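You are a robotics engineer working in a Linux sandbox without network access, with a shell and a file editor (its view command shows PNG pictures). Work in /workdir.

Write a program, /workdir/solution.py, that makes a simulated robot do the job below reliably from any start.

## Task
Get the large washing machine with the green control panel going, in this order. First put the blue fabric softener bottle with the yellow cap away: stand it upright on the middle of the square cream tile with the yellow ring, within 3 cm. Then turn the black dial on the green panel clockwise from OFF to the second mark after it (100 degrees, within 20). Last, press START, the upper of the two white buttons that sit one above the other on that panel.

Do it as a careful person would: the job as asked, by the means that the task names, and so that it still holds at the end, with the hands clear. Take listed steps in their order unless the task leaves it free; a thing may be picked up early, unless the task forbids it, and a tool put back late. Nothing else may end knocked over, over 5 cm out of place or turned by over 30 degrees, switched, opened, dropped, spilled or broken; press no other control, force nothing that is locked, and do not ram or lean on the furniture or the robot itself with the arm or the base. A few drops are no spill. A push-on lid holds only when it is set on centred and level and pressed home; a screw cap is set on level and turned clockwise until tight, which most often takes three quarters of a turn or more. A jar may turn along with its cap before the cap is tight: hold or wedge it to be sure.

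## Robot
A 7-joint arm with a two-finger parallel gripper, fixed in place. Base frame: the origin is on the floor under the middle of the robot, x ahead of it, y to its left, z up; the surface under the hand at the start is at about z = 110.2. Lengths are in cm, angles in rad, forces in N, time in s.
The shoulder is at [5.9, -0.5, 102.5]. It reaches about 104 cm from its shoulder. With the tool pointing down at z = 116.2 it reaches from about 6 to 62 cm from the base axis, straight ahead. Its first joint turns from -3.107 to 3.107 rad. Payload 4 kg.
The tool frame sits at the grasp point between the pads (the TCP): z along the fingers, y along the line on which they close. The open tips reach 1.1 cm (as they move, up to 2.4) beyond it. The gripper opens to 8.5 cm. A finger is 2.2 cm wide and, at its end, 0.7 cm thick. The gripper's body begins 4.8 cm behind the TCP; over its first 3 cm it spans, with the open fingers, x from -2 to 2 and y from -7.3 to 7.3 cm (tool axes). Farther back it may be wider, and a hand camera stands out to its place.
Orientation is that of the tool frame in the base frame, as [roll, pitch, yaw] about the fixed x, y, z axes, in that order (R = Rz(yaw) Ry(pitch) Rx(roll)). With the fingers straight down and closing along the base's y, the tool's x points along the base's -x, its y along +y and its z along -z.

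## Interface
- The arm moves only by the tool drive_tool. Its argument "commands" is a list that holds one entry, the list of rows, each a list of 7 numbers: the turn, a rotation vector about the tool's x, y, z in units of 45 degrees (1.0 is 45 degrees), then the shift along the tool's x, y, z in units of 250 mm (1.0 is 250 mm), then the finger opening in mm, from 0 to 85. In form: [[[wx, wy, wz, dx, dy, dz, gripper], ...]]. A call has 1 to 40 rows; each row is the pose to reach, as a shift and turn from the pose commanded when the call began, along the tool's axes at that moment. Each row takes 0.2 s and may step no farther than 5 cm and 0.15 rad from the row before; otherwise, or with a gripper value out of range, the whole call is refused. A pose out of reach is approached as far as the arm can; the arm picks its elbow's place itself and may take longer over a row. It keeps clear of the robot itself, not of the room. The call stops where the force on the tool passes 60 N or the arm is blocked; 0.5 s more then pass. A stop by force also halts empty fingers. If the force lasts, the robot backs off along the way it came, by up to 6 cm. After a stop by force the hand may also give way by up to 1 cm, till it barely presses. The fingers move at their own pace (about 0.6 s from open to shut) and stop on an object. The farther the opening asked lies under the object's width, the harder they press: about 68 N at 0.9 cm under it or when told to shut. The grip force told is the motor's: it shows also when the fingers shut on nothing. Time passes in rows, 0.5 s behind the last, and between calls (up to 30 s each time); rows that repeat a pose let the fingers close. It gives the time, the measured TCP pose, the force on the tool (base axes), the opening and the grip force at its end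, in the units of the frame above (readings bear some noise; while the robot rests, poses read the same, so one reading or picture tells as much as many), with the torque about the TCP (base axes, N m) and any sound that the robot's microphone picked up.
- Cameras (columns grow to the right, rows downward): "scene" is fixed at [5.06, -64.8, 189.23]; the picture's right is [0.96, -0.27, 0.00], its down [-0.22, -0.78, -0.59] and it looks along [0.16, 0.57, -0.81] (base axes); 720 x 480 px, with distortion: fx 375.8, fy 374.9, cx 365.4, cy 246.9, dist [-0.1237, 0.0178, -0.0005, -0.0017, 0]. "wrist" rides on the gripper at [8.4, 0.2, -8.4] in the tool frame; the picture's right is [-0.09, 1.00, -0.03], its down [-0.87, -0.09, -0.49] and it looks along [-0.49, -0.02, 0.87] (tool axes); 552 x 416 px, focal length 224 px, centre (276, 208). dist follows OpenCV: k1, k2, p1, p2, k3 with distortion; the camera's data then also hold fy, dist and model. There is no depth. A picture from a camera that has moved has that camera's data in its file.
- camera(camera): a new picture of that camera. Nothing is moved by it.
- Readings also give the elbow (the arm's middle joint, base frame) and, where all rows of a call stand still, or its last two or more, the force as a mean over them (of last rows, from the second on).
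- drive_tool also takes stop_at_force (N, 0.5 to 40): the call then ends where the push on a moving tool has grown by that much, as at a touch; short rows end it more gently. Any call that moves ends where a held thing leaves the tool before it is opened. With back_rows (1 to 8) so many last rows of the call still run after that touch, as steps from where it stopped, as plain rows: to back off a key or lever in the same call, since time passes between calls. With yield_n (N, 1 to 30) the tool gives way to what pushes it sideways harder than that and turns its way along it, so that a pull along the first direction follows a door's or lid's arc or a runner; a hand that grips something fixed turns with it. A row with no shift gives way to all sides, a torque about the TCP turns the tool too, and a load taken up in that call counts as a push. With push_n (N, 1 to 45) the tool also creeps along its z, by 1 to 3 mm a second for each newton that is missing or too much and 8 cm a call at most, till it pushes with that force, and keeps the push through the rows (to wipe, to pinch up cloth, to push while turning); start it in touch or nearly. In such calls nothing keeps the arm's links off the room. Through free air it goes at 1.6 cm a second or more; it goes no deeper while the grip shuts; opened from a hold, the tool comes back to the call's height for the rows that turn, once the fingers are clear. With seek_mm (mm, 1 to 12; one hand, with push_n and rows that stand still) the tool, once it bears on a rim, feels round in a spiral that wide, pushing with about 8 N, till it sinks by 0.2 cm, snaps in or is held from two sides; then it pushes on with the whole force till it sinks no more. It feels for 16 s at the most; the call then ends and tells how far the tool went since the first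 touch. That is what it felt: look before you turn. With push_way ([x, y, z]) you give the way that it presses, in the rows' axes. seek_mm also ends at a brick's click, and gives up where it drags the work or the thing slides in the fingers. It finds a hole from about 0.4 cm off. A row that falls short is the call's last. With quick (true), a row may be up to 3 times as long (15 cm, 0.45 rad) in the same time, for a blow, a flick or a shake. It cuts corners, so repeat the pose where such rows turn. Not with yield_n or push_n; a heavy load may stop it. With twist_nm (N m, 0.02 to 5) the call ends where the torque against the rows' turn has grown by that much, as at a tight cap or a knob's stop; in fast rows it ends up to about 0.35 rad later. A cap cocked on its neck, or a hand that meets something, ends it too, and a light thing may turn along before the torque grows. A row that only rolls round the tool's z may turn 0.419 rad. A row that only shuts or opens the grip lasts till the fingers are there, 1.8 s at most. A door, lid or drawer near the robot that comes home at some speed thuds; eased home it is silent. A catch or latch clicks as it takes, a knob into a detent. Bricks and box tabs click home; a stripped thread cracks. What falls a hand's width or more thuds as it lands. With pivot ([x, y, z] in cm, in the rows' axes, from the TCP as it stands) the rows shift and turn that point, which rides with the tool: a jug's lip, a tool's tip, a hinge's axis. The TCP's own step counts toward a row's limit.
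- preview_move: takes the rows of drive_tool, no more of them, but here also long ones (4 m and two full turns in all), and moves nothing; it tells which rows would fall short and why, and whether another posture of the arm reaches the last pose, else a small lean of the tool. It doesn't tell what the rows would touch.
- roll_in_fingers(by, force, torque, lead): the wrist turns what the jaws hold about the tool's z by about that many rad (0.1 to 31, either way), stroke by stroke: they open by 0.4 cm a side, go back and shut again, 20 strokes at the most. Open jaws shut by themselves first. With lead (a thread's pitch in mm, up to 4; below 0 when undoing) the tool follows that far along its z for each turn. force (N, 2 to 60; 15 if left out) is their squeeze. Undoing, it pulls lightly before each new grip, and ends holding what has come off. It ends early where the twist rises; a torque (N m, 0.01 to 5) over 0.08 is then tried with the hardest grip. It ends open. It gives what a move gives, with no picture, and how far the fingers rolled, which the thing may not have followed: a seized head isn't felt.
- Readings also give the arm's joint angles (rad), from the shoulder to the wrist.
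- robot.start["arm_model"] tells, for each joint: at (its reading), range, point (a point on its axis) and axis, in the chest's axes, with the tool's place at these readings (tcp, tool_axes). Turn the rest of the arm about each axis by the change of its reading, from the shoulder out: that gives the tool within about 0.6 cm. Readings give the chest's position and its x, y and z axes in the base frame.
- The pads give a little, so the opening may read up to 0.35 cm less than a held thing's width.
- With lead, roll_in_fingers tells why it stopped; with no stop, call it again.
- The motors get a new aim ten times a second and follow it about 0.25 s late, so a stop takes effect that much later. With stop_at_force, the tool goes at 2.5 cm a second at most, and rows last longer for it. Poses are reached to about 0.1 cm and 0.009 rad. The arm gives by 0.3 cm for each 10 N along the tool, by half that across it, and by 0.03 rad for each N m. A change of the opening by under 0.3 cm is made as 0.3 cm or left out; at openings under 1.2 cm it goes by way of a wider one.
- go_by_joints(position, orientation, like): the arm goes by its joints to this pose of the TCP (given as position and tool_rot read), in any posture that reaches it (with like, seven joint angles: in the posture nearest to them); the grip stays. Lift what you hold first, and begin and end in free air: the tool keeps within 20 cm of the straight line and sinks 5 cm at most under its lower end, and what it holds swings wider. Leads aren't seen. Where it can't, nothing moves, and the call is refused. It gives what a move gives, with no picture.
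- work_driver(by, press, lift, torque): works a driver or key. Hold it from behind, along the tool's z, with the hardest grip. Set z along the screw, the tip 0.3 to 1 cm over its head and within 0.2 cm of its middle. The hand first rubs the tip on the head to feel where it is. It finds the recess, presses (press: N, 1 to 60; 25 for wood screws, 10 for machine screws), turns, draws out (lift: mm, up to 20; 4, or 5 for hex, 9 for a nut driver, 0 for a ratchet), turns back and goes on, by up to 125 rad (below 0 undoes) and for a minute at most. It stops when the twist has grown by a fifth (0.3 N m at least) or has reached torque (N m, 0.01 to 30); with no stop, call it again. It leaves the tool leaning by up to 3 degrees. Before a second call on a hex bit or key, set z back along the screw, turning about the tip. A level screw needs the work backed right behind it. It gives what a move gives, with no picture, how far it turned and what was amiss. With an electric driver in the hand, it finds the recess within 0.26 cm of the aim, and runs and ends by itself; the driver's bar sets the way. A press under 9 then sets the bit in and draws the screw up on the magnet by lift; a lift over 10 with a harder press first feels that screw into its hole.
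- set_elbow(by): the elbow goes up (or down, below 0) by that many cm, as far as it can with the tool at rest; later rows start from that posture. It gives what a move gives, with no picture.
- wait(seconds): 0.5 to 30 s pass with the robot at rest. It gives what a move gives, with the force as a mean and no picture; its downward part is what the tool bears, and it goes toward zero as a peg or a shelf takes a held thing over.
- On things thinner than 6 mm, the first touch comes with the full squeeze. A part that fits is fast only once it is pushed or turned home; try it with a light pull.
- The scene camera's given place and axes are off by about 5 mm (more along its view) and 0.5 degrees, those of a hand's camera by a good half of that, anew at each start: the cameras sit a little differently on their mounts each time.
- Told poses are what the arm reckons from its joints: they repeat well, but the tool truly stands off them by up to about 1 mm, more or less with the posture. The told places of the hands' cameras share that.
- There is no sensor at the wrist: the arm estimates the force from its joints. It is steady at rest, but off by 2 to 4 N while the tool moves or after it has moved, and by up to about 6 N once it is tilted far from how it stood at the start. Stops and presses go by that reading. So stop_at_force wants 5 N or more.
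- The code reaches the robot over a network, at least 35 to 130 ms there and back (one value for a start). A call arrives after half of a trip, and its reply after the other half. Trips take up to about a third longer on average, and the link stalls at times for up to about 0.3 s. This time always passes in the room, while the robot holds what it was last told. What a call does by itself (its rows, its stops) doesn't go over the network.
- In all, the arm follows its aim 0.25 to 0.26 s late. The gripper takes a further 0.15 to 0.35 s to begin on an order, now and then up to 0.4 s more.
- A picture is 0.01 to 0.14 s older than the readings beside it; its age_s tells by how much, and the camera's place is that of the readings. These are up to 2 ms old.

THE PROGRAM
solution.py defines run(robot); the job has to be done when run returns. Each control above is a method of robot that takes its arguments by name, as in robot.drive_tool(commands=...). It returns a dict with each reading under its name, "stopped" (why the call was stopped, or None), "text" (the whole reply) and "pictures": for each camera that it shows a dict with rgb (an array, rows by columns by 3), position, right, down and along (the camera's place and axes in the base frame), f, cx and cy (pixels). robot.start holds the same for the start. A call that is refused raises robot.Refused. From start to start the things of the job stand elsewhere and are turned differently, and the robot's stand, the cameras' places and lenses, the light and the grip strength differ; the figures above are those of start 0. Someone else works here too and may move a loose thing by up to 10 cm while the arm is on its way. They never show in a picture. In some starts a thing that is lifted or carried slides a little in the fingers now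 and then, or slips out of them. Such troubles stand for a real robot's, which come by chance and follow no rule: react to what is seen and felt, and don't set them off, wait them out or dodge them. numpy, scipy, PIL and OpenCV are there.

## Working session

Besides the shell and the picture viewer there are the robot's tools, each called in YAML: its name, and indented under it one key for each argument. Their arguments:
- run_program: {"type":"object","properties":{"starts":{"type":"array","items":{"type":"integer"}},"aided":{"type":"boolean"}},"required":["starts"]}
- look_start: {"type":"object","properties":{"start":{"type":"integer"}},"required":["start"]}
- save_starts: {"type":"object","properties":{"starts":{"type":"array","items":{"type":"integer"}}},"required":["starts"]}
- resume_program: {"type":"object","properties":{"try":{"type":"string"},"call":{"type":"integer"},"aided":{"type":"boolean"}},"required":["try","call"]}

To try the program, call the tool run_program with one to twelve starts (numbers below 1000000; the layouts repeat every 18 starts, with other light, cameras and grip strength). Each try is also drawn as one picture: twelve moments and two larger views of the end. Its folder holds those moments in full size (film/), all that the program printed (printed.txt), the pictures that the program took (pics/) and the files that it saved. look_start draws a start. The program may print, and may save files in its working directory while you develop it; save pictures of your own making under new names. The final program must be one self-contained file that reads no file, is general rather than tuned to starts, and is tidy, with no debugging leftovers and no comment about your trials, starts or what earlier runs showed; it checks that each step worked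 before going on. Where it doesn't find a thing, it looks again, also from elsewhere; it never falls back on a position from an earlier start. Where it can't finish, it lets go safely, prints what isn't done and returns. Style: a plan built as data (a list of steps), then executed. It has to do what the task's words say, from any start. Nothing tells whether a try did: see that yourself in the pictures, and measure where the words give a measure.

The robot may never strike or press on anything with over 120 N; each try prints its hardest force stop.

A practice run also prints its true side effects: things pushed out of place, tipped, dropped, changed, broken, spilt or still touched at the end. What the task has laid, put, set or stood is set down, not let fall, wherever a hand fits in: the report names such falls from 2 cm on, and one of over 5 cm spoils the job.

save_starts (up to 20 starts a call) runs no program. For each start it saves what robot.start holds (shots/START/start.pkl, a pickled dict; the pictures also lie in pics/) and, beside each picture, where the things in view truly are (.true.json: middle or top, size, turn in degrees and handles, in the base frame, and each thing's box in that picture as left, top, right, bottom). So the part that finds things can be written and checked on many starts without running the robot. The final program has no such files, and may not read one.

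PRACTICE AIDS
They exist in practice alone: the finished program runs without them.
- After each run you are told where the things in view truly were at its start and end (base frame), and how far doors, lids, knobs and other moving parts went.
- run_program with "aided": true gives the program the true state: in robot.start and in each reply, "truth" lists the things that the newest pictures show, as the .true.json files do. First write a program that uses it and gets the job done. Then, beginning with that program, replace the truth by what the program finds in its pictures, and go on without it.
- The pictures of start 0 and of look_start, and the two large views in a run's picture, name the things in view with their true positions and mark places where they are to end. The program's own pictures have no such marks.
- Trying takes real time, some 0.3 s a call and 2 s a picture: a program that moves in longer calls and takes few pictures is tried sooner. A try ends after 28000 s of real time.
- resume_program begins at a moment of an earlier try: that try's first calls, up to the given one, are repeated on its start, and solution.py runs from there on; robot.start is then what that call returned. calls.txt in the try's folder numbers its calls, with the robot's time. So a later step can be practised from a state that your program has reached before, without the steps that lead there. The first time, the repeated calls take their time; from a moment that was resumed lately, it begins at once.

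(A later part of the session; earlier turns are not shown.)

run_program:
  starts: [1008,1009,1010,1011,1012,1013,1014,1015,1016,1017,1018,1019]
  aided: false

```text
start 1008: the program ran to its end; ended at 110 s after 85 calls; force stops 0; side effects: none; picture: runs/030_start1008/film.png
truly, at the start (base frame, cm): fabric softener middle [70.7, -16.8, 123.4], turned -110.0 degrees; glazed wall tile middle [46.8, -33.9, 110.7], turned 155.0 degrees; large washer cycle dial middle [96.3, 10.4, 119.2], turned to 0.0 degrees (shut 0.0, open 250.0); large washer start button middle [94.2, -22.5, 119.9], slid to -0.0 (shut 0.0, open 0.3); enamel dish middle [46.9, 4.0, 112.0], turned 167.0 degrees; large washer lid middle [62.5, -12.4, 109.8], turned to -0.0 degrees (shut 0.0, open 100.0); lid middle [70.7, -16.8, 135.1], turned -110.0 degrees
truly, at the end (base frame, cm): fabric softener middle [46.5, -34.0, 124.3], turned -136.0 degrees; glazed wall tile middle [46.8, -33.9, 110.7], turned 155.0 degrees; large washer cycle dial middle [96.3, 10.4, 119.2], turned to 98.5 degrees (shut 0.0, open 250.0); large washer start button middle [94.2, -22.5, 119.9], slid to -0.0 (shut 0.0, open 0.3); large washer extra rinse button middle [92.2, -22.3, 114.2], slid to -0.0 (shut 0.0, open 0.3); large washer lid middle [62.5, -12.4, 109.8], turned to -0.0 degrees (shut 0.0, open 100.0); large washer temperature button middle [94.3, -2.5, 114.7], slid to -0.0 (shut 0.0, open 0.3); hanging rag middle [96.2, -22.1, 156.1], its own corners [[100.4, -22.8, 141.5], [92.1, -19.4, 140.8], [90.8, -20.7, 141.9], [99.9, -23.3, 140.9]], 8% lying open; lid middle [46.5, -34.0, 136.0], turned -136.0 degrees; enamel dish middle [46.9, 4.0, 112.0], turned 167.0 degrees
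truly, parts that move: large washer cycle dial turns from 0 (shut) to 250 (open) degrees: 0 at the start, 0 to 98.6 on the way, 98.5 at the end; large washer start button slides from 0 (shut) to 3 (open) mm: -0 at the start, -0 to 3 on the way, -0 at the end; large washer lid turns from 0 (shut) to 100 (open) degrees: -0 at the start, -0 to -0 on the way, -0 at the end; large washer extra rinse button slides from 0 (shut) to 3 (open) mm: -0 at the start, -0 to -0 on the way, -0 at the end; large washer temperature button slides from 0 (shut) to 3 (open) mm: -0 at the start, -0 to -0 on the way, -0 at the end; black cabinet right door turns from 0 (shut) to 80 (open) degrees: 0 at the start, 0 to 0 on the way, 0 at the end
Done: the bottle is on the tile, the dial is set and the machine is running.

start 1009: the program ran to its end; ended at 113 s after 86 calls; force stops 0; side effects: none; picture: runs/030_start1009/film.png
truly, at the start (base frame, cm): fabric softener middle [76.7, 5.7, 124.5], turned -92.0 degrees; glazed wall tile middle [70.6, -18.5, 111.8], turned -162.0 degrees; large washer cycle dial middle [92.5, 25.8, 120.3], turned to 0.0 degrees (shut 0.0, open 250.0); large washer start button middle [96.7, -7.0, 121.0], slid to -0.0 (shut 0.0, open 0.3); large washer lid middle [63.6, -2.9, 110.8], turned to -0.0 degrees (shut 0.0, open 100.0); enamel dish middle [63.5, 17.8, 113.1], turned 132.0 degrees; lid middle [76.7, 5.7, 136.2], turned -92.0 degrees
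truly, at the end (base frame, cm): fabric softener middle [71.2, -18.5, 125.4], turned -113.0 degrees; glazed wall tile middle [70.6, -18.5, 111.8], turned -162.0 degrees; large washer cycle dial middle [92.5, 25.8, 120.3], turned to 98.9 degrees (shut 0.0, open 250.0); large washer start button middle [96.7, -7.0, 121.0], slid to -0.0 (shut 0.0, open 0.3); large washer extra rinse button middle [94.6, -7.2, 115.3], slid to -0.0 (shut 0.0, open 0.3); large washer temperature button middle [93.0, 12.8, 115.8], slid to -0.0 (shut 0.0, open 0.3); lid middle [71.2, -18.5, 137.1], turned -113.0 degrees; large washer lid middle [63.6, -2.9, 110.8], turned to -0.0 degrees (shut 0.0, open 100.0); enamel dish middle [63.5, 17.8, 113.1], turned 132.0 degrees; hanging rag middle [98.5, -6.2, 157.2], its own corners [[102.8, -6.1, 142.6], [93.9, -4.3, 141.9], [93.0, -5.8, 143.0], [102.4, -6.7, 142.0]], 8% lying open
truly, parts that move: large washer cycle dial turns from 0 (shut) to 250 (open) degrees: 0 at the start, 0 to 98.9 on the way, 98.9 at the end; large washer start button slides from 0 (shut) to 3 (open) mm: -0 at the start, -0 to 3 on the way, -0 at the end; large washer lid turns from 0 (shut) to 100 (open) degrees: -0 at the start, -0 to -0 on the way, -0 at the end; large washer extra rinse button slides from 0 (shut) to 3 (open) mm: -0 at the start, -0 to -0 on the way, -0 at the end; large washer temperature button slides from 0 (shut) to 3 (open) mm: -0 at the start, -0 to -0 on the way, -0 at the end; black cabinet right door turns from 0 (shut) to 80 (open) degrees: 11.3 at the start, 11.3 to 11.3 on the way, 11.3 at the end
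Done: the bottle is on the tile, the dial is set and the machine is running.

start 1010: the program ran to its end; ended at 115 s after 96 calls; force stops 0; side effects: none; picture: runs/030_start1010/film.png
truly, at the start (base frame, cm): fabric softener middle [65.6, 38.3, 123.1], turned -58.0 degrees; glazed wall tile middle [72.8, 26.2, 110.4], turned -139.0 degrees; large washer cycle dial middle [54.9, 76.7, 118.9], turned to 0.0 degrees (shut 0.0, open 250.0); large washer start button middle [78.1, 53.3, 119.6], slid to -0.0 (shut 0.0, open 0.3)
truly, at the end (base frame, cm): fabric softener middle [72.8, 26.4, 124.0], turned -71.0 degrees; glazed wall tile middle [72.8, 26.2, 110.4], turned -139.0 degrees; large washer cycle dial middle [54.9, 76.7, 118.9], turned to 98.7 degrees (shut 0.0, open 250.0); large washer start button middle [78.1, 53.3, 119.6], slid to -0.0 (shut 0.0, open 0.3); large washer extra rinse button middle [76.6, 51.9, 113.9], slid to -0.0 (shut 0.0, open 0.3); lid middle [72.8, 26.4, 135.7], turned -71.0 degrees; large washer lid middle [49.4, 36.3, 109.5], turned to -0.0 degrees (shut 0.0, open 100.0); large washer temperature button middle [63.2, 66.7, 114.4], slid to -0.0 (shut 0.0, open 0.3); enamel dish middle [44.9, 59.9, 111.7], turned -134.0 degrees; hanging rag middle [79.1, 55.1, 155.8], its own corners [[82.4, 57.7, 141.2], [74.4, 53.7, 140.5], [74.5, 51.9, 141.6], [82.5, 57.0, 140.6]], 8% lying open; clothespin jaw middle [72.7, 51.0, 169.2], turned to 7.1 degrees (shut 0.0, open 14.0)
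truly, parts that move: large washer cycle dial turns from 0 (shut) to 250 (open) degrees: 0 at the start, 0 to 98.7 on the way, 98.7 at the end; large washer start button slides from 0 (shut) to 3 (open) mm: -0 at the start, -0 to 3 on the way, -0 at the end; large washer lid turns from 0 (shut) to 100 (open) degrees: -0 at the start, -0 to -0 on the way, -0 at the end; clothespin jaw turns from 0 (shut) to 14 (open) degrees: 7.1 at the start, 7.1 to 7.1 on the way, 7.1 at the end; large washer extra rinse button slides from 0 (shut) to 3 (open) mm: -0 at the start, -0 to -0 on the way, -0 at the end; large washer temperature button slides from 0 (shut) to 3 (open) mm: -0 at the start, -0 to -0 on the way, -0 at the end; black cabinet right door turns from 0 (shut) to 80 (open) degrees: 0 at the start, 0 to 0 on the way, 0 at the end
Done: the bottle is on the tile, the dial is set and the machine is running.

start 1011: the program ran to its end; ended at 116 s after 90 calls; force stops 0; side effects: none; picture: runs/030_start1011/film.png
truly, at the start (base frame, cm): fabric softener middle [59.1, -57.8, 122.9], turned -152.0 degrees; glazed wall tile middle [20.2, -60.3, 110.2], turned 143.0 degrees; large washer cycle dial middle [80.0, -51.9, 118.8], turned to 0.0 degrees (shut 0.0, open 250.0); black cabinet right door middle [81.0, -8.6, 110.4], turned to 0.0 degrees (shut 0.0, open 80.0); enamel dish middle [54.0, -37.1, 111.6], turned 166.0 degrees
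truly, at the end (base frame, cm): fabric softener middle [20.4, -60.5, 123.8], turned 179.0 degrees; glazed wall tile middle [20.2, -60.3, 110.2], turned 143.0 degrees; large washer cycle dial middle [80.0, -51.9, 118.8], turned to 99.9 degrees (shut 0.0, open 250.0); large washer start button middle [57.1, -75.6, 119.4], slid to -0.0 (shut 0.0, open 0.3); large washer extra rinse button middle [55.7, -74.2, 113.7], slid to -0.0 (shut 0.0, open 0.3); large washer lid middle [39.5, -47.3, 109.3], turned to -0.0 degrees (shut 0.0, open 100.0); large washer temperature button middle [70.2, -60.4, 114.2], slid to -0.0 (shut 0.0, open 0.3); lid middle [20.4, -60.5, 135.5], turned 179.0 degrees; enamel dish middle [54.0, -37.1, 111.6], turned 166.0 degrees; hanging rag middle [58.9, -76.6, 155.6], its own corners [[61.6, -79.8, 141.0], [57.4, -71.8, 140.4], [55.7, -72.0, 141.4], [60.9, -79.9, 140.4]], 8% lying open
truly, parts that move: large washer cycle dial turns from 0 (shut) to 250 (open) degrees: 0 at the start, 0 to 100.2 on the way, 99.9 at the end; black cabinet right door turns from 0 (shut) to 80 (open) degrees: 0 at the start, 0 to 0 on the way, 0 at the end; clothespin jaw turns from 0 (shut) to 14 (open) degrees: -0 at the start, -0 to -0 on the way, -0 at the end; large washer lid turns from 0 (shut) to 100 (open) degrees: -0 at the start, -0 to -0 on the way, -0 at the end; large washer start button slides from 0 (shut) to 3 (open) mm: -0 at the start, -0 to 3 on the way, -0 at the end; large washer extra rinse button slides from 0 (shut) to 3 (open) mm: -0 at the start, -0 to -0 on the way, -0 at the end; large washer temperature button slides from 0 (shut) to 3 (open) mm: -0 at the start, -0 to -0 on the way, -0 at the end
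Done: the bottle is on the tile, the dial is set and the machine is running.

start 1012: the program ran to its end; ended at 117 s after 90 calls; force stops 0; side effects: none; picture: runs/030_start1012/film.png
truly, at the start (base frame, cm): fabric softener middle [57.5, 53.6, 124.2], turned -35.0 degrees; glazed wall tile middle [56.9, 14.3, 111.5], turned -121.0 degrees; large washer cycle dial middle [53.9, 78.0, 120.0], turned to 0.0 degrees (shut 0.0, open 250.0); large washer start button middle [76.8, 54.1, 120.7], slid to -0.0 (shut 0.0, open 0.3)
truly, at the end (base frame, cm): fabric softener middle [56.3, 14.3, 125.1], turned -65.0 degrees; glazed wall tile middle [56.9, 14.3, 111.5], turned -121.0 degrees; large washer cycle dial middle [53.9, 78.0, 120.0], turned to 99.0 degrees (shut 0.0, open 250.0); large washer start button middle [76.8, 54.1, 120.7], slid to -0.0 (shut 0.0, open 0.3); large washer extra rinse button middle [75.2, 52.8, 115.0], slid to -0.0 (shut 0.0, open 0.3); large washer lid middle [47.8, 37.7, 110.6], turned to -0.0 degrees (shut 0.0, open 100.0); large washer temperature button middle [62.0, 67.8, 115.5], slid to -0.0 (shut 0.0, open 0.3); lid middle [56.3, 14.3, 136.8], turned -64.0 degrees; enamel dish middle [34.2, 49.8, 112.8], turned -121.0 degrees; hanging rag middle [77.8, 55.9, 156.9], its own corners [[81.1, 58.5, 142.3], [73.0, 54.6, 141.7], [73.1, 52.9, 142.7], [81.1, 57.8, 141.7]], 8% lying open
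truly, parts that move: large washer cycle dial turns from 0 (shut) to 250 (open) degrees: 0 at the start, 0 to 99 on the way, 99 at the end; large washer start button slides from 0 (shut) to 3 (open) mm: -0 at the start, -0 to 3 on the way, -0 at the end; large washer lid turns from 0 (shut) to 100 (open) degrees: -0 at the start, -0 to -0 on the way, -0 at the end; clothespin jaw turns from 0 (shut) to 14 (open) degrees: -0 at the start, -0 to -0 on the way, -0 at the end; large washer temperature button slides from 0 (shut) to 3 (open) mm: -0 at the start, -0 to -0 on the way, -0 at the end; large washer extra rinse button slides from 0 (shut) to 3 (open) mm: -0 at the start, -0 to -0 on the way, -0 at the end; black cabinet right door turns from 0 (shut) to 80 (open) degrees: 9.1 at the start, 9.1 to 9.1 on the way, 9.1 at the end
Done: the bottle is on the tile, the dial is set and the machine is running.

start 1013: the program ran to its end; ended at 106 s after 87 calls; force stops 0; side effects: none; picture: runs/030_start1013/film.png
truly, at the start (base frame, cm): fabric softener middle [65.8, 0.3, 124.3], turned -111.0 degrees; glazed wall tile middle [71.3, -27.7, 111.6], turned -175.0 degrees; large washer cycle dial middle [93.2, 20.2, 120.2], turned to 0.0 degrees (shut 0.0, open 250.0); large washer start button middle [93.4, -12.8, 120.8], slid to -0.0 (shut 0.0, open 0.3); large washer lid middle [61.0, -4.9, 110.7], turned to -0.0 degrees (shut 0.0, open 100.0); lid middle [65.8, 0.3, 136.0], turned -111.0 degrees; enamel dish middle [78.0, 13.1, 113.0], turned 143.0 degrees
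truly, at the end (base frame, cm): fabric softener middle [71.8, -27.8, 125.2], turned -134.0 degrees; large washer cycle dial middle [93.2, 20.2, 120.2], turned to 101.5 degrees (shut 0.0, open 250.0); large washer start button middle [93.4, -12.8, 120.8], slid to -0.0 (shut 0.0, open 0.3); large washer extra rinse button middle [91.3, -12.8, 115.1], slid to -0.0 (shut 0.0, open 0.3); lid middle [71.8, -27.8, 136.9], turned -134.0 degrees; large washer lid middle [61.0, -4.9, 110.7], turned to -0.0 degrees (shut 0.0, open 100.0); large washer temperature button middle [92.1, 7.2, 115.6], slid to -0.0 (shut 0.0, open 0.3); enamel dish middle [78.0, 13.1, 113.0], turned 143.0 degrees; hanging rag middle [95.3, -12.2, 157.0], its own corners [[99.5, -12.6, 142.4], [91.0, -9.9, 141.8], [89.8, -11.2, 142.8], [99.1, -13.2, 141.8]], 8% lying open
truly, parts that move: large washer cycle dial turns from 0 (shut) to 250 (open) degrees: 0 at the start, 0 to 101.5 on the way, 101.5 at the end; large washer start button slides from 0 (shut) to 3 (open) mm: -0 at the start, -0 to 3 on the way, -0 at the end; large washer lid turns from 0 (shut) to 100 (open) degrees: -0 at the start, -0 to -0 on the way, -0 at the end; clothespin jaw turns from 0 (shut) to 14 (open) degrees: -0 at the start, -0 to -0 on the way, -0 at the end; large washer temperature button slides from 0 (shut) to 3 (open) mm: -0 at the start, -0 to -0 on the way, -0 at the end; large washer extra rinse button slides from 0 (shut) to 3 (open) mm: -0 at the start, -0 to -0 on the way, -0 at the end; black cabinet right door turns from 0 (shut) to 80 (open) degrees: 0 at the start, 0 to 0 on the way, 0 at the end
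Done: the bottle is on the tile, the dial is set and the machine is running.

start 1014: the program ran to its end; ended at 104 s after 83 calls; force stops 0; side effects: none; picture: runs/030_start1014/film.png
truly, at the start (base frame, cm): fabric softener middle [55.5, -10.6, 122.6], turned -103.0 degrees; glazed wall tile middle [65.1, -30.8, 109.9], turned 167.0 degrees; large washer cycle dial middle [95.3, 9.4, 118.5], turned to 0.0 degrees (shut 0.0, open 250.0); large washer start button middle [93.5, -23.6, 119.1], slid to -0.0 (shut 0.0, open 0.3); large washer lid middle [61.6, -13.7, 109.0], turned to -0.0 degrees (shut 0.0, open 100.0); lid middle [55.5, -10.6, 134.3], turned -103.0 degrees; enamel dish middle [65.0, 8.3, 111.3], turned 177.0 degrees
truly, at the end (base frame, cm): fabric softener middle [64.7, -30.4, 123.5], turned -118.0 degrees; glazed wall tile middle [65.1, -30.8, 109.9], turned 167.0 degrees; large washer cycle dial middle [95.3, 9.4, 118.5], turned to 99.3 degrees (shut 0.0, open 250.0); large washer start button middle [93.5, -23.6, 119.1], slid to -0.0 (shut 0.0, open 0.3); large washer extra rinse button middle [91.4, -23.4, 113.5], slid to -0.0 (shut 0.0, open 0.3); large washer temperature button middle [93.4, -3.5, 114.0], slid to -0.0 (shut 0.0, open 0.3); lid middle [64.7, -30.4, 135.2], turned -118.0 degrees; large washer lid middle [61.6, -13.7, 109.0], turned to -0.0 degrees (shut 0.0, open 100.0); enamel dish middle [65.0, 8.3, 111.3], turned 177.0 degrees; hanging rag middle [95.4, -23.1, 155.4], its own corners [[99.6, -23.8, 140.7], [91.2, -20.5, 140.1], [90.0, -21.8, 141.1], [99.1, -24.3, 140.1]], 8% lying open
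truly, parts that move: large washer cycle dial turns from 0 (shut) to 250 (open) degrees: 0 at the start, 0 to 99.4 on the way, 99.3 at the end; large washer start button slides from 0 (shut) to 3 (open) mm: -0 at the start, -0 to 3 on the way, -0 at the end; large washer lid turns from 0 (shut) to 100 (open) degrees: -0 at the start, -0 to -0 on the way, -0 at the end; large washer temperature button slides from 0 (shut) to 3 (open) mm: -0 at the start, -0 to -0 on the way, -0 at the end; large washer extra rinse button slides from 0 (shut) to 3 (open) mm: -0 at the start, -0 to -0 on the way, -0 at the end; black cabinet right door turns from 0 (shut) to 80 (open) degrees: 0 at the start, 0 to 0 on the way, 0 at the end
Done: the bottle is on the tile, the dial is set and the machine is running.

start 1015: the program ran to its end; ended at 107 s after 88 calls; force stops 0; side effects: none; picture: runs/030_start1015/film.png
truly, at the start (base frame, cm): fabric softener middle [33.9, -44.3, 122.9], turned -157.0 degrees; glazed wall tile middle [12.4, -59.4, 110.2], turned 149.0 degrees; large washer cycle dial middle [76.4, -58.5, 118.8], turned to 0.0 degrees (shut 0.0, open 250.0); large washer start button middle [52.1, -80.8, 119.4], slid to -0.0 (shut 0.0, open 0.3); enamel dish middle [49.1, -30.5, 111.6], turned 105.0 degrees
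truly, at the end (base frame, cm): fabric softener middle [12.4, -59.5, 123.8], turned 175.0 degrees; glazed wall tile middle [12.4, -59.4, 110.2], turned 149.0 degrees; large washer cycle dial middle [76.4, -58.5, 118.8], turned to 98.9 degrees (shut 0.0, open 250.0); large washer start button middle [52.1, -80.8, 119.4], slid to -0.0 (shut 0.0, open 0.3); large washer extra rinse button middle [50.8, -79.2, 113.8], slid to -0.0 (shut 0.0, open 0.3); large washer lid middle [36.3, -51.4, 109.3], turned to -0.0 degrees (shut 0.0, open 100.0); large washer temperature button middle [66.1, -66.4, 114.2], slid to -0.0 (shut 0.0, open 0.3); lid middle [12.4, -59.5, 135.5], turned 175.0 degrees; hanging rag middle [53.8, -81.8, 155.6], its own corners [[56.4, -85.2, 141.0], [52.7, -77.0, 140.4], [50.9, -77.1, 141.4], [55.6, -85.3, 140.4]], 8% lying open; enamel dish middle [49.1, -30.5, 111.6], turned 105.0 degrees
truly, parts that move: large washer cycle dial turns from 0 (shut) to 250 (open) degrees: 0 at the start, 0 to 98.9 on the way, 98.9 at the end; large washer start button slides from 0 (shut) to 3 (open) mm: -0 at the start, -0 to 3 on the way, -0 at the end; large washer lid turns from 0 (shut) to 100 (open) degrees: -0 at the start, -0 to -0 on the way, -0 at the end; large washer temperature button slides from 0 (shut) to 3 (open) mm: -0 at the start, -0 to -0 on the way, -0 at the end; large washer extra rinse button slides from 0 (shut) to 3 (open) mm: -0 at the start, -0 to -0 on the way, -0 at the end; black cabinet right door turns from 0 (shut) to 80 (open) degrees: 0 at the start, 0 to 0 on the way, 0 at the end
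Done: the bottle is on the tile, the dial is set and the machine is running.

start 1016: the program ran to its end; ended at 106 s after 86 calls; force stops 0; side effects: none; picture: runs/030_start1016/film.png
truly, at the start (base frame, cm): fabric softener middle [69.6, -8.6, 123.3], turned -89.0 degrees; glazed wall tile middle [50.1, -30.9, 110.6], turned -163.0 degrees; large washer cycle dial middle [95.5, 17.3, 119.2], turned to 0.0 degrees (shut 0.0, open 250.0); large washer start button middle [96.2, -15.7, 119.8], slid to -0.0 (shut 0.0, open 0.3); enamel dish middle [53.5, 14.2, 112.0], turned -146.0 degrees; large washer lid middle [63.7, -8.1, 109.7], turned to -0.0 degrees (shut 0.0, open 100.0); lid middle [69.6, -8.6, 135.0], turned -89.0 degrees
truly, at the end (base frame, cm): fabric softener middle [50.5, -30.6, 124.2], turned -116.0 degrees; glazed wall tile middle [50.1, -30.9, 110.6], turned -163.0 degrees; large washer cycle dial middle [95.5, 17.3, 119.2], turned to 99.0 degrees (shut 0.0, open 250.0); large washer start button middle [96.2, -15.7, 119.8], slid to -0.0 (shut 0.0, open 0.3); large washer extra rinse button middle [94.1, -15.6, 114.2], slid to -0.0 (shut 0.0, open 0.3); large washer lid middle [63.7, -8.1, 109.7], turned to -0.0 degrees (shut 0.0, open 100.0); large washer temperature button middle [94.6, 4.4, 114.7], slid to -0.0 (shut 0.0, open 0.3); hanging rag middle [98.1, -15.0, 156.1], its own corners [[102.3, -15.4, 141.4], [93.7, -12.7, 140.8], [92.6, -14.1, 141.8], [101.9, -16.0, 140.8]], 8% lying open; lid middle [50.5, -30.6, 135.9], turned -116.0 degrees; enamel dish middle [53.5, 14.2, 112.0], turned -146.0 degrees
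truly, parts that move: large washer cycle dial turns from 0 (shut) to 250 (open) degrees: 0 at the start, 0 to 99 on the way, 99 at the end; large washer start button slides from 0 (shut) to 3 (open) mm: -0 at the start, -0 to 2.2 on the way, -0 at the end; large washer lid turns from 0 (shut) to 100 (open) degrees: -0 at the start, -0 to -0 on the way, -0 at the end; large washer extra rinse button slides from 0 (shut) to 3 (open) mm: -0 at the start, -0 to -0 on the way, -0 at the end; large washer temperature button slides from 0 (shut) to 3 (open) mm: -0 at the start, -0 to -0 on the way, -0 at the end; black cabinet right door turns from 0 (shut) to 80 (open) degrees: 0 at the start, 0 to 0 on the way, 0 at the end
Done: the bottle is on the tile, the dial is set and the machine is running.

start 1017: the program ran to its end; ended at 117 s after 90 calls; force stops 0; side effects: none; picture: runs/030_start1017/film.png
truly, at the start (base frame, cm): fabric softener middle [42.9, -62.1, 124.3], turned -158.0 degrees; glazed wall tile middle [7.3, -53.8, 111.6], turned 148.0 degrees; large washer cycle dial middle [75.7, -55.1, 120.2], turned to 0.0 degrees (shut 0.0, open 250.0); large washer start button middle [52.0, -78.1, 120.8], slid to -0.0 (shut 0.0, open 0.3); enamel dish middle [42.3, -25.3, 113.0], turned 138.0 degrees; black cabinet right door middle [77.9, -11.8, 111.8], turned to 0.0 degrees (shut 0.0, open 80.0)
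truly, at the end (base frame, cm): fabric softener middle [6.9, -53.6, 125.2], turned 174.0 degrees; glazed wall tile middle [7.1, -54.0, 111.6], turned 148.0 degrees; large washer cycle dial middle [75.7, -55.1, 120.2], turned to 101.3 degrees (shut 0.0, open 250.0); large washer start button middle [52.0, -78.1, 120.8], slid to -0.0 (shut 0.0, open 0.3); large washer extra rinse button middle [50.6, -76.6, 115.2], slid to -0.0 (shut 0.0, open 0.3); large washer lid middle [35.3, -49.2, 110.7], turned to -0.0 degrees (shut 0.0, open 100.0); large washer temperature button middle [65.6, -63.3, 115.6], slid to -0.0 (shut 0.0, open 0.3); hanging rag middle [53.8, -79.1, 157.0], its own corners [[56.4, -82.4, 142.4], [52.5, -74.3, 141.8], [50.7, -74.4, 142.8], [55.7, -82.5, 141.8]], 8% lying open; lid middle [6.9, -53.6, 136.9], turned 174.0 degrees; enamel dish middle [42.3, -25.3, 113.0], turned 138.0 degrees
truly, parts that move: large washer cycle dial turns from 0 (shut) to 250 (open) degrees: 0 at the start, 0 to 101.7 on the way, 101.3 at the end; large washer start button slides from 0 (shut) to 3 (open) mm: -0 at the start, -0 to 3 on the way, -0 at the end; black cabinet right door turns from 0 (shut) to 80 (open) degrees: 0 at the start, 0 to 0 on the way, 0 at the end; large washer lid turns from 0 (shut) to 100 (open) degrees: -0 at the start, -0 to -0 on the way, -0 at the end; large washer extra rinse button slides from 0 (shut) to 3 (open) mm: -0 at the start, -0 to -0 on the way, -0 at the end; large washer temperature button slides from 0 (shut) to 3 (open) mm: -0 at the start, -0 to -0 on the way, -0 at the end
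Done: the bottle is on the tile, the dial is set and the machine is running.

start 1018: the program ran to its end; ended at 118 s after 90 calls; force stops 0; side effects: none; picture: runs/030_start1018/film.png
truly, at the start (base frame, cm): fabric softener middle [82.6, 4.4, 124.0], turned -86.0 degrees; glazed wall tile middle [62.2, -27.2, 111.3], turned 178.0 degrees; large washer cycle dial middle [93.8, 24.7, 119.9], turned to 0.0 degrees (shut 0.0, open 250.0); large washer start button middle [97.0, -8.2, 120.5], slid to -0.0 (shut 0.0, open 0.3); large washer lid middle [64.0, -3.2, 110.4], turned to -0.0 degrees (shut 0.0, open 100.0); enamel dish middle [62.4, 18.1, 112.7], turned -130.0 degrees
truly, at the end (base frame, cm): fabric softener middle [62.3, -27.1, 124.9], turned -115.0 degrees; glazed wall tile middle [62.2, -27.2, 111.3], turned 178.0 degrees; large washer cycle dial middle [93.8, 24.7, 119.9], turned to 101.0 degrees (shut 0.0, open 250.0); large washer start button middle [97.0, -8.2, 120.5], slid to -0.0 (shut 0.0, open 0.3); large washer extra rinse button middle [94.9, -8.3, 114.9], slid to -0.0 (shut 0.0, open 0.3); large washer lid middle [64.0, -3.2, 110.4], turned to -0.0 degrees (shut 0.0, open 100.0); large washer temperature button middle [93.9, 11.7, 115.4], slid to -0.0 (shut 0.0, open 0.3); lid middle [62.3, -27.1, 136.6], turned -115.0 degrees; hanging rag middle [98.9, -7.4, 156.7], its own corners [[103.1, -7.4, 142.1], [94.3, -5.4, 141.5], [93.3, -6.9, 142.5], [102.7, -8.0, 141.5]], 8% lying open; enamel dish middle [62.4, 18.1, 112.7], turned -130.0 degrees
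truly, parts that move: large washer cycle dial turns from 0 (shut) to 250 (open) degrees: 0 at the start, 0 to 101 on the way, 101 at the end; large washer start button slides from 0 (shut) to 3 (open) mm: -0 at the start, -0 to 3 on the way, -0 at the end; large washer lid turns from 0 (shut) to 100 (open) degrees: -0 at the start, -0 to -0 on the way, -0 at the end; large washer extra rinse button slides from 0 (shut) to 3 (open) mm: -0 at the start, -0 to -0 on the way, -0 at the end; large washer temperature button slides from 0 (shut) to 3 (open) mm: -0 at the start, -0 to -0 on the way, -0 at the end; black cabinet right door turns from 0 (shut) to 80 (open) degrees: 5.8 at the start, 5.8 to 5.8 on the way, 5.8 at the end
Done: the bottle is on the tile, the dial is set and the machine is running.

start 1019: the program ran to its end; ended at 102 s after 83 calls; force stops 0; side effects: none; picture: runs/030_start1019/film.png
truly, at the start (base frame, cm): fabric softener middle [64.9, 1.0, 123.1], turned -103.0 degrees; glazed wall tile middle [69.4, -21.3, 110.4], turned -170.0 degrees; large washer cycle dial middle [94.6, 23.1, 118.9], turned to 0.0 degrees (shut 0.0, open 250.0); large washer start button middle [96.5, -9.8, 119.6], slid to -0.0 (shut 0.0, open 0.3); large washer lid middle [63.8, -3.6, 109.5], turned to -0.0 degrees (shut 0.0, open 100.0); lid middle [64.9, 1.0, 134.8], turned -103.0 degrees; enamel dish middle [66.8, 21.4, 111.7], turned 168.0 degrees
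truly, at the end (base frame, cm): fabric softener middle [69.2, -20.6, 124.0], turned -123.0 degrees; glazed wall tile middle [69.4, -21.3, 110.4], turned -170.0 degrees; large washer cycle dial middle [94.6, 23.1, 118.9], turned to 100.5 degrees (shut 0.0, open 250.0); large washer start button middle [96.5, -9.8, 119.6], slid to -0.0 (shut 0.0, open 0.3); large washer extra rinse button middle [94.5, -9.9, 113.9], slid to -0.0 (shut 0.0, open 0.3); large washer temperature button middle [94.2, 10.1, 114.4], slid to -0.0 (shut 0.0, open 0.3); lid middle [69.2, -20.6, 135.7], turned -122.0 degrees; large washer lid middle [63.8, -3.6, 109.5], turned to -0.0 degrees (shut 0.0, open 100.0); enamel dish middle [66.8, 21.4, 111.7], turned 168.0 degrees
truly, parts that move: large washer cycle dial turns from 0 (shut) to 250 (open) degrees: 0 at the start, 0 to 100.6 on the way, 100.5 at the end; large washer start button slides from 0 (shut) to 3 (open) mm: -0 at the start, -0 to 3 on the way, -0 at the end; large washer lid turns from 0 (shut) to 100 (open) degrees: -0 at the start, -0 to -0 on the way, -0 at the end; large washer temperature button slides from 0 (shut) to 3 (open) mm: -0 at the start, -0 to -0 on the way, -0 at the end; large washer extra rinse button slides from 0 (shut) to 3 (open) mm: -0 at the start, -0 to -0 on the way, -0 at the end; black cabinet right door turns from 0 (shut) to 80 (open) degrees: 0 at the start, 0 to 0 on the way, 0 at the end
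Done: the bottle is on the tile, the dial is set and the machine is running.
```

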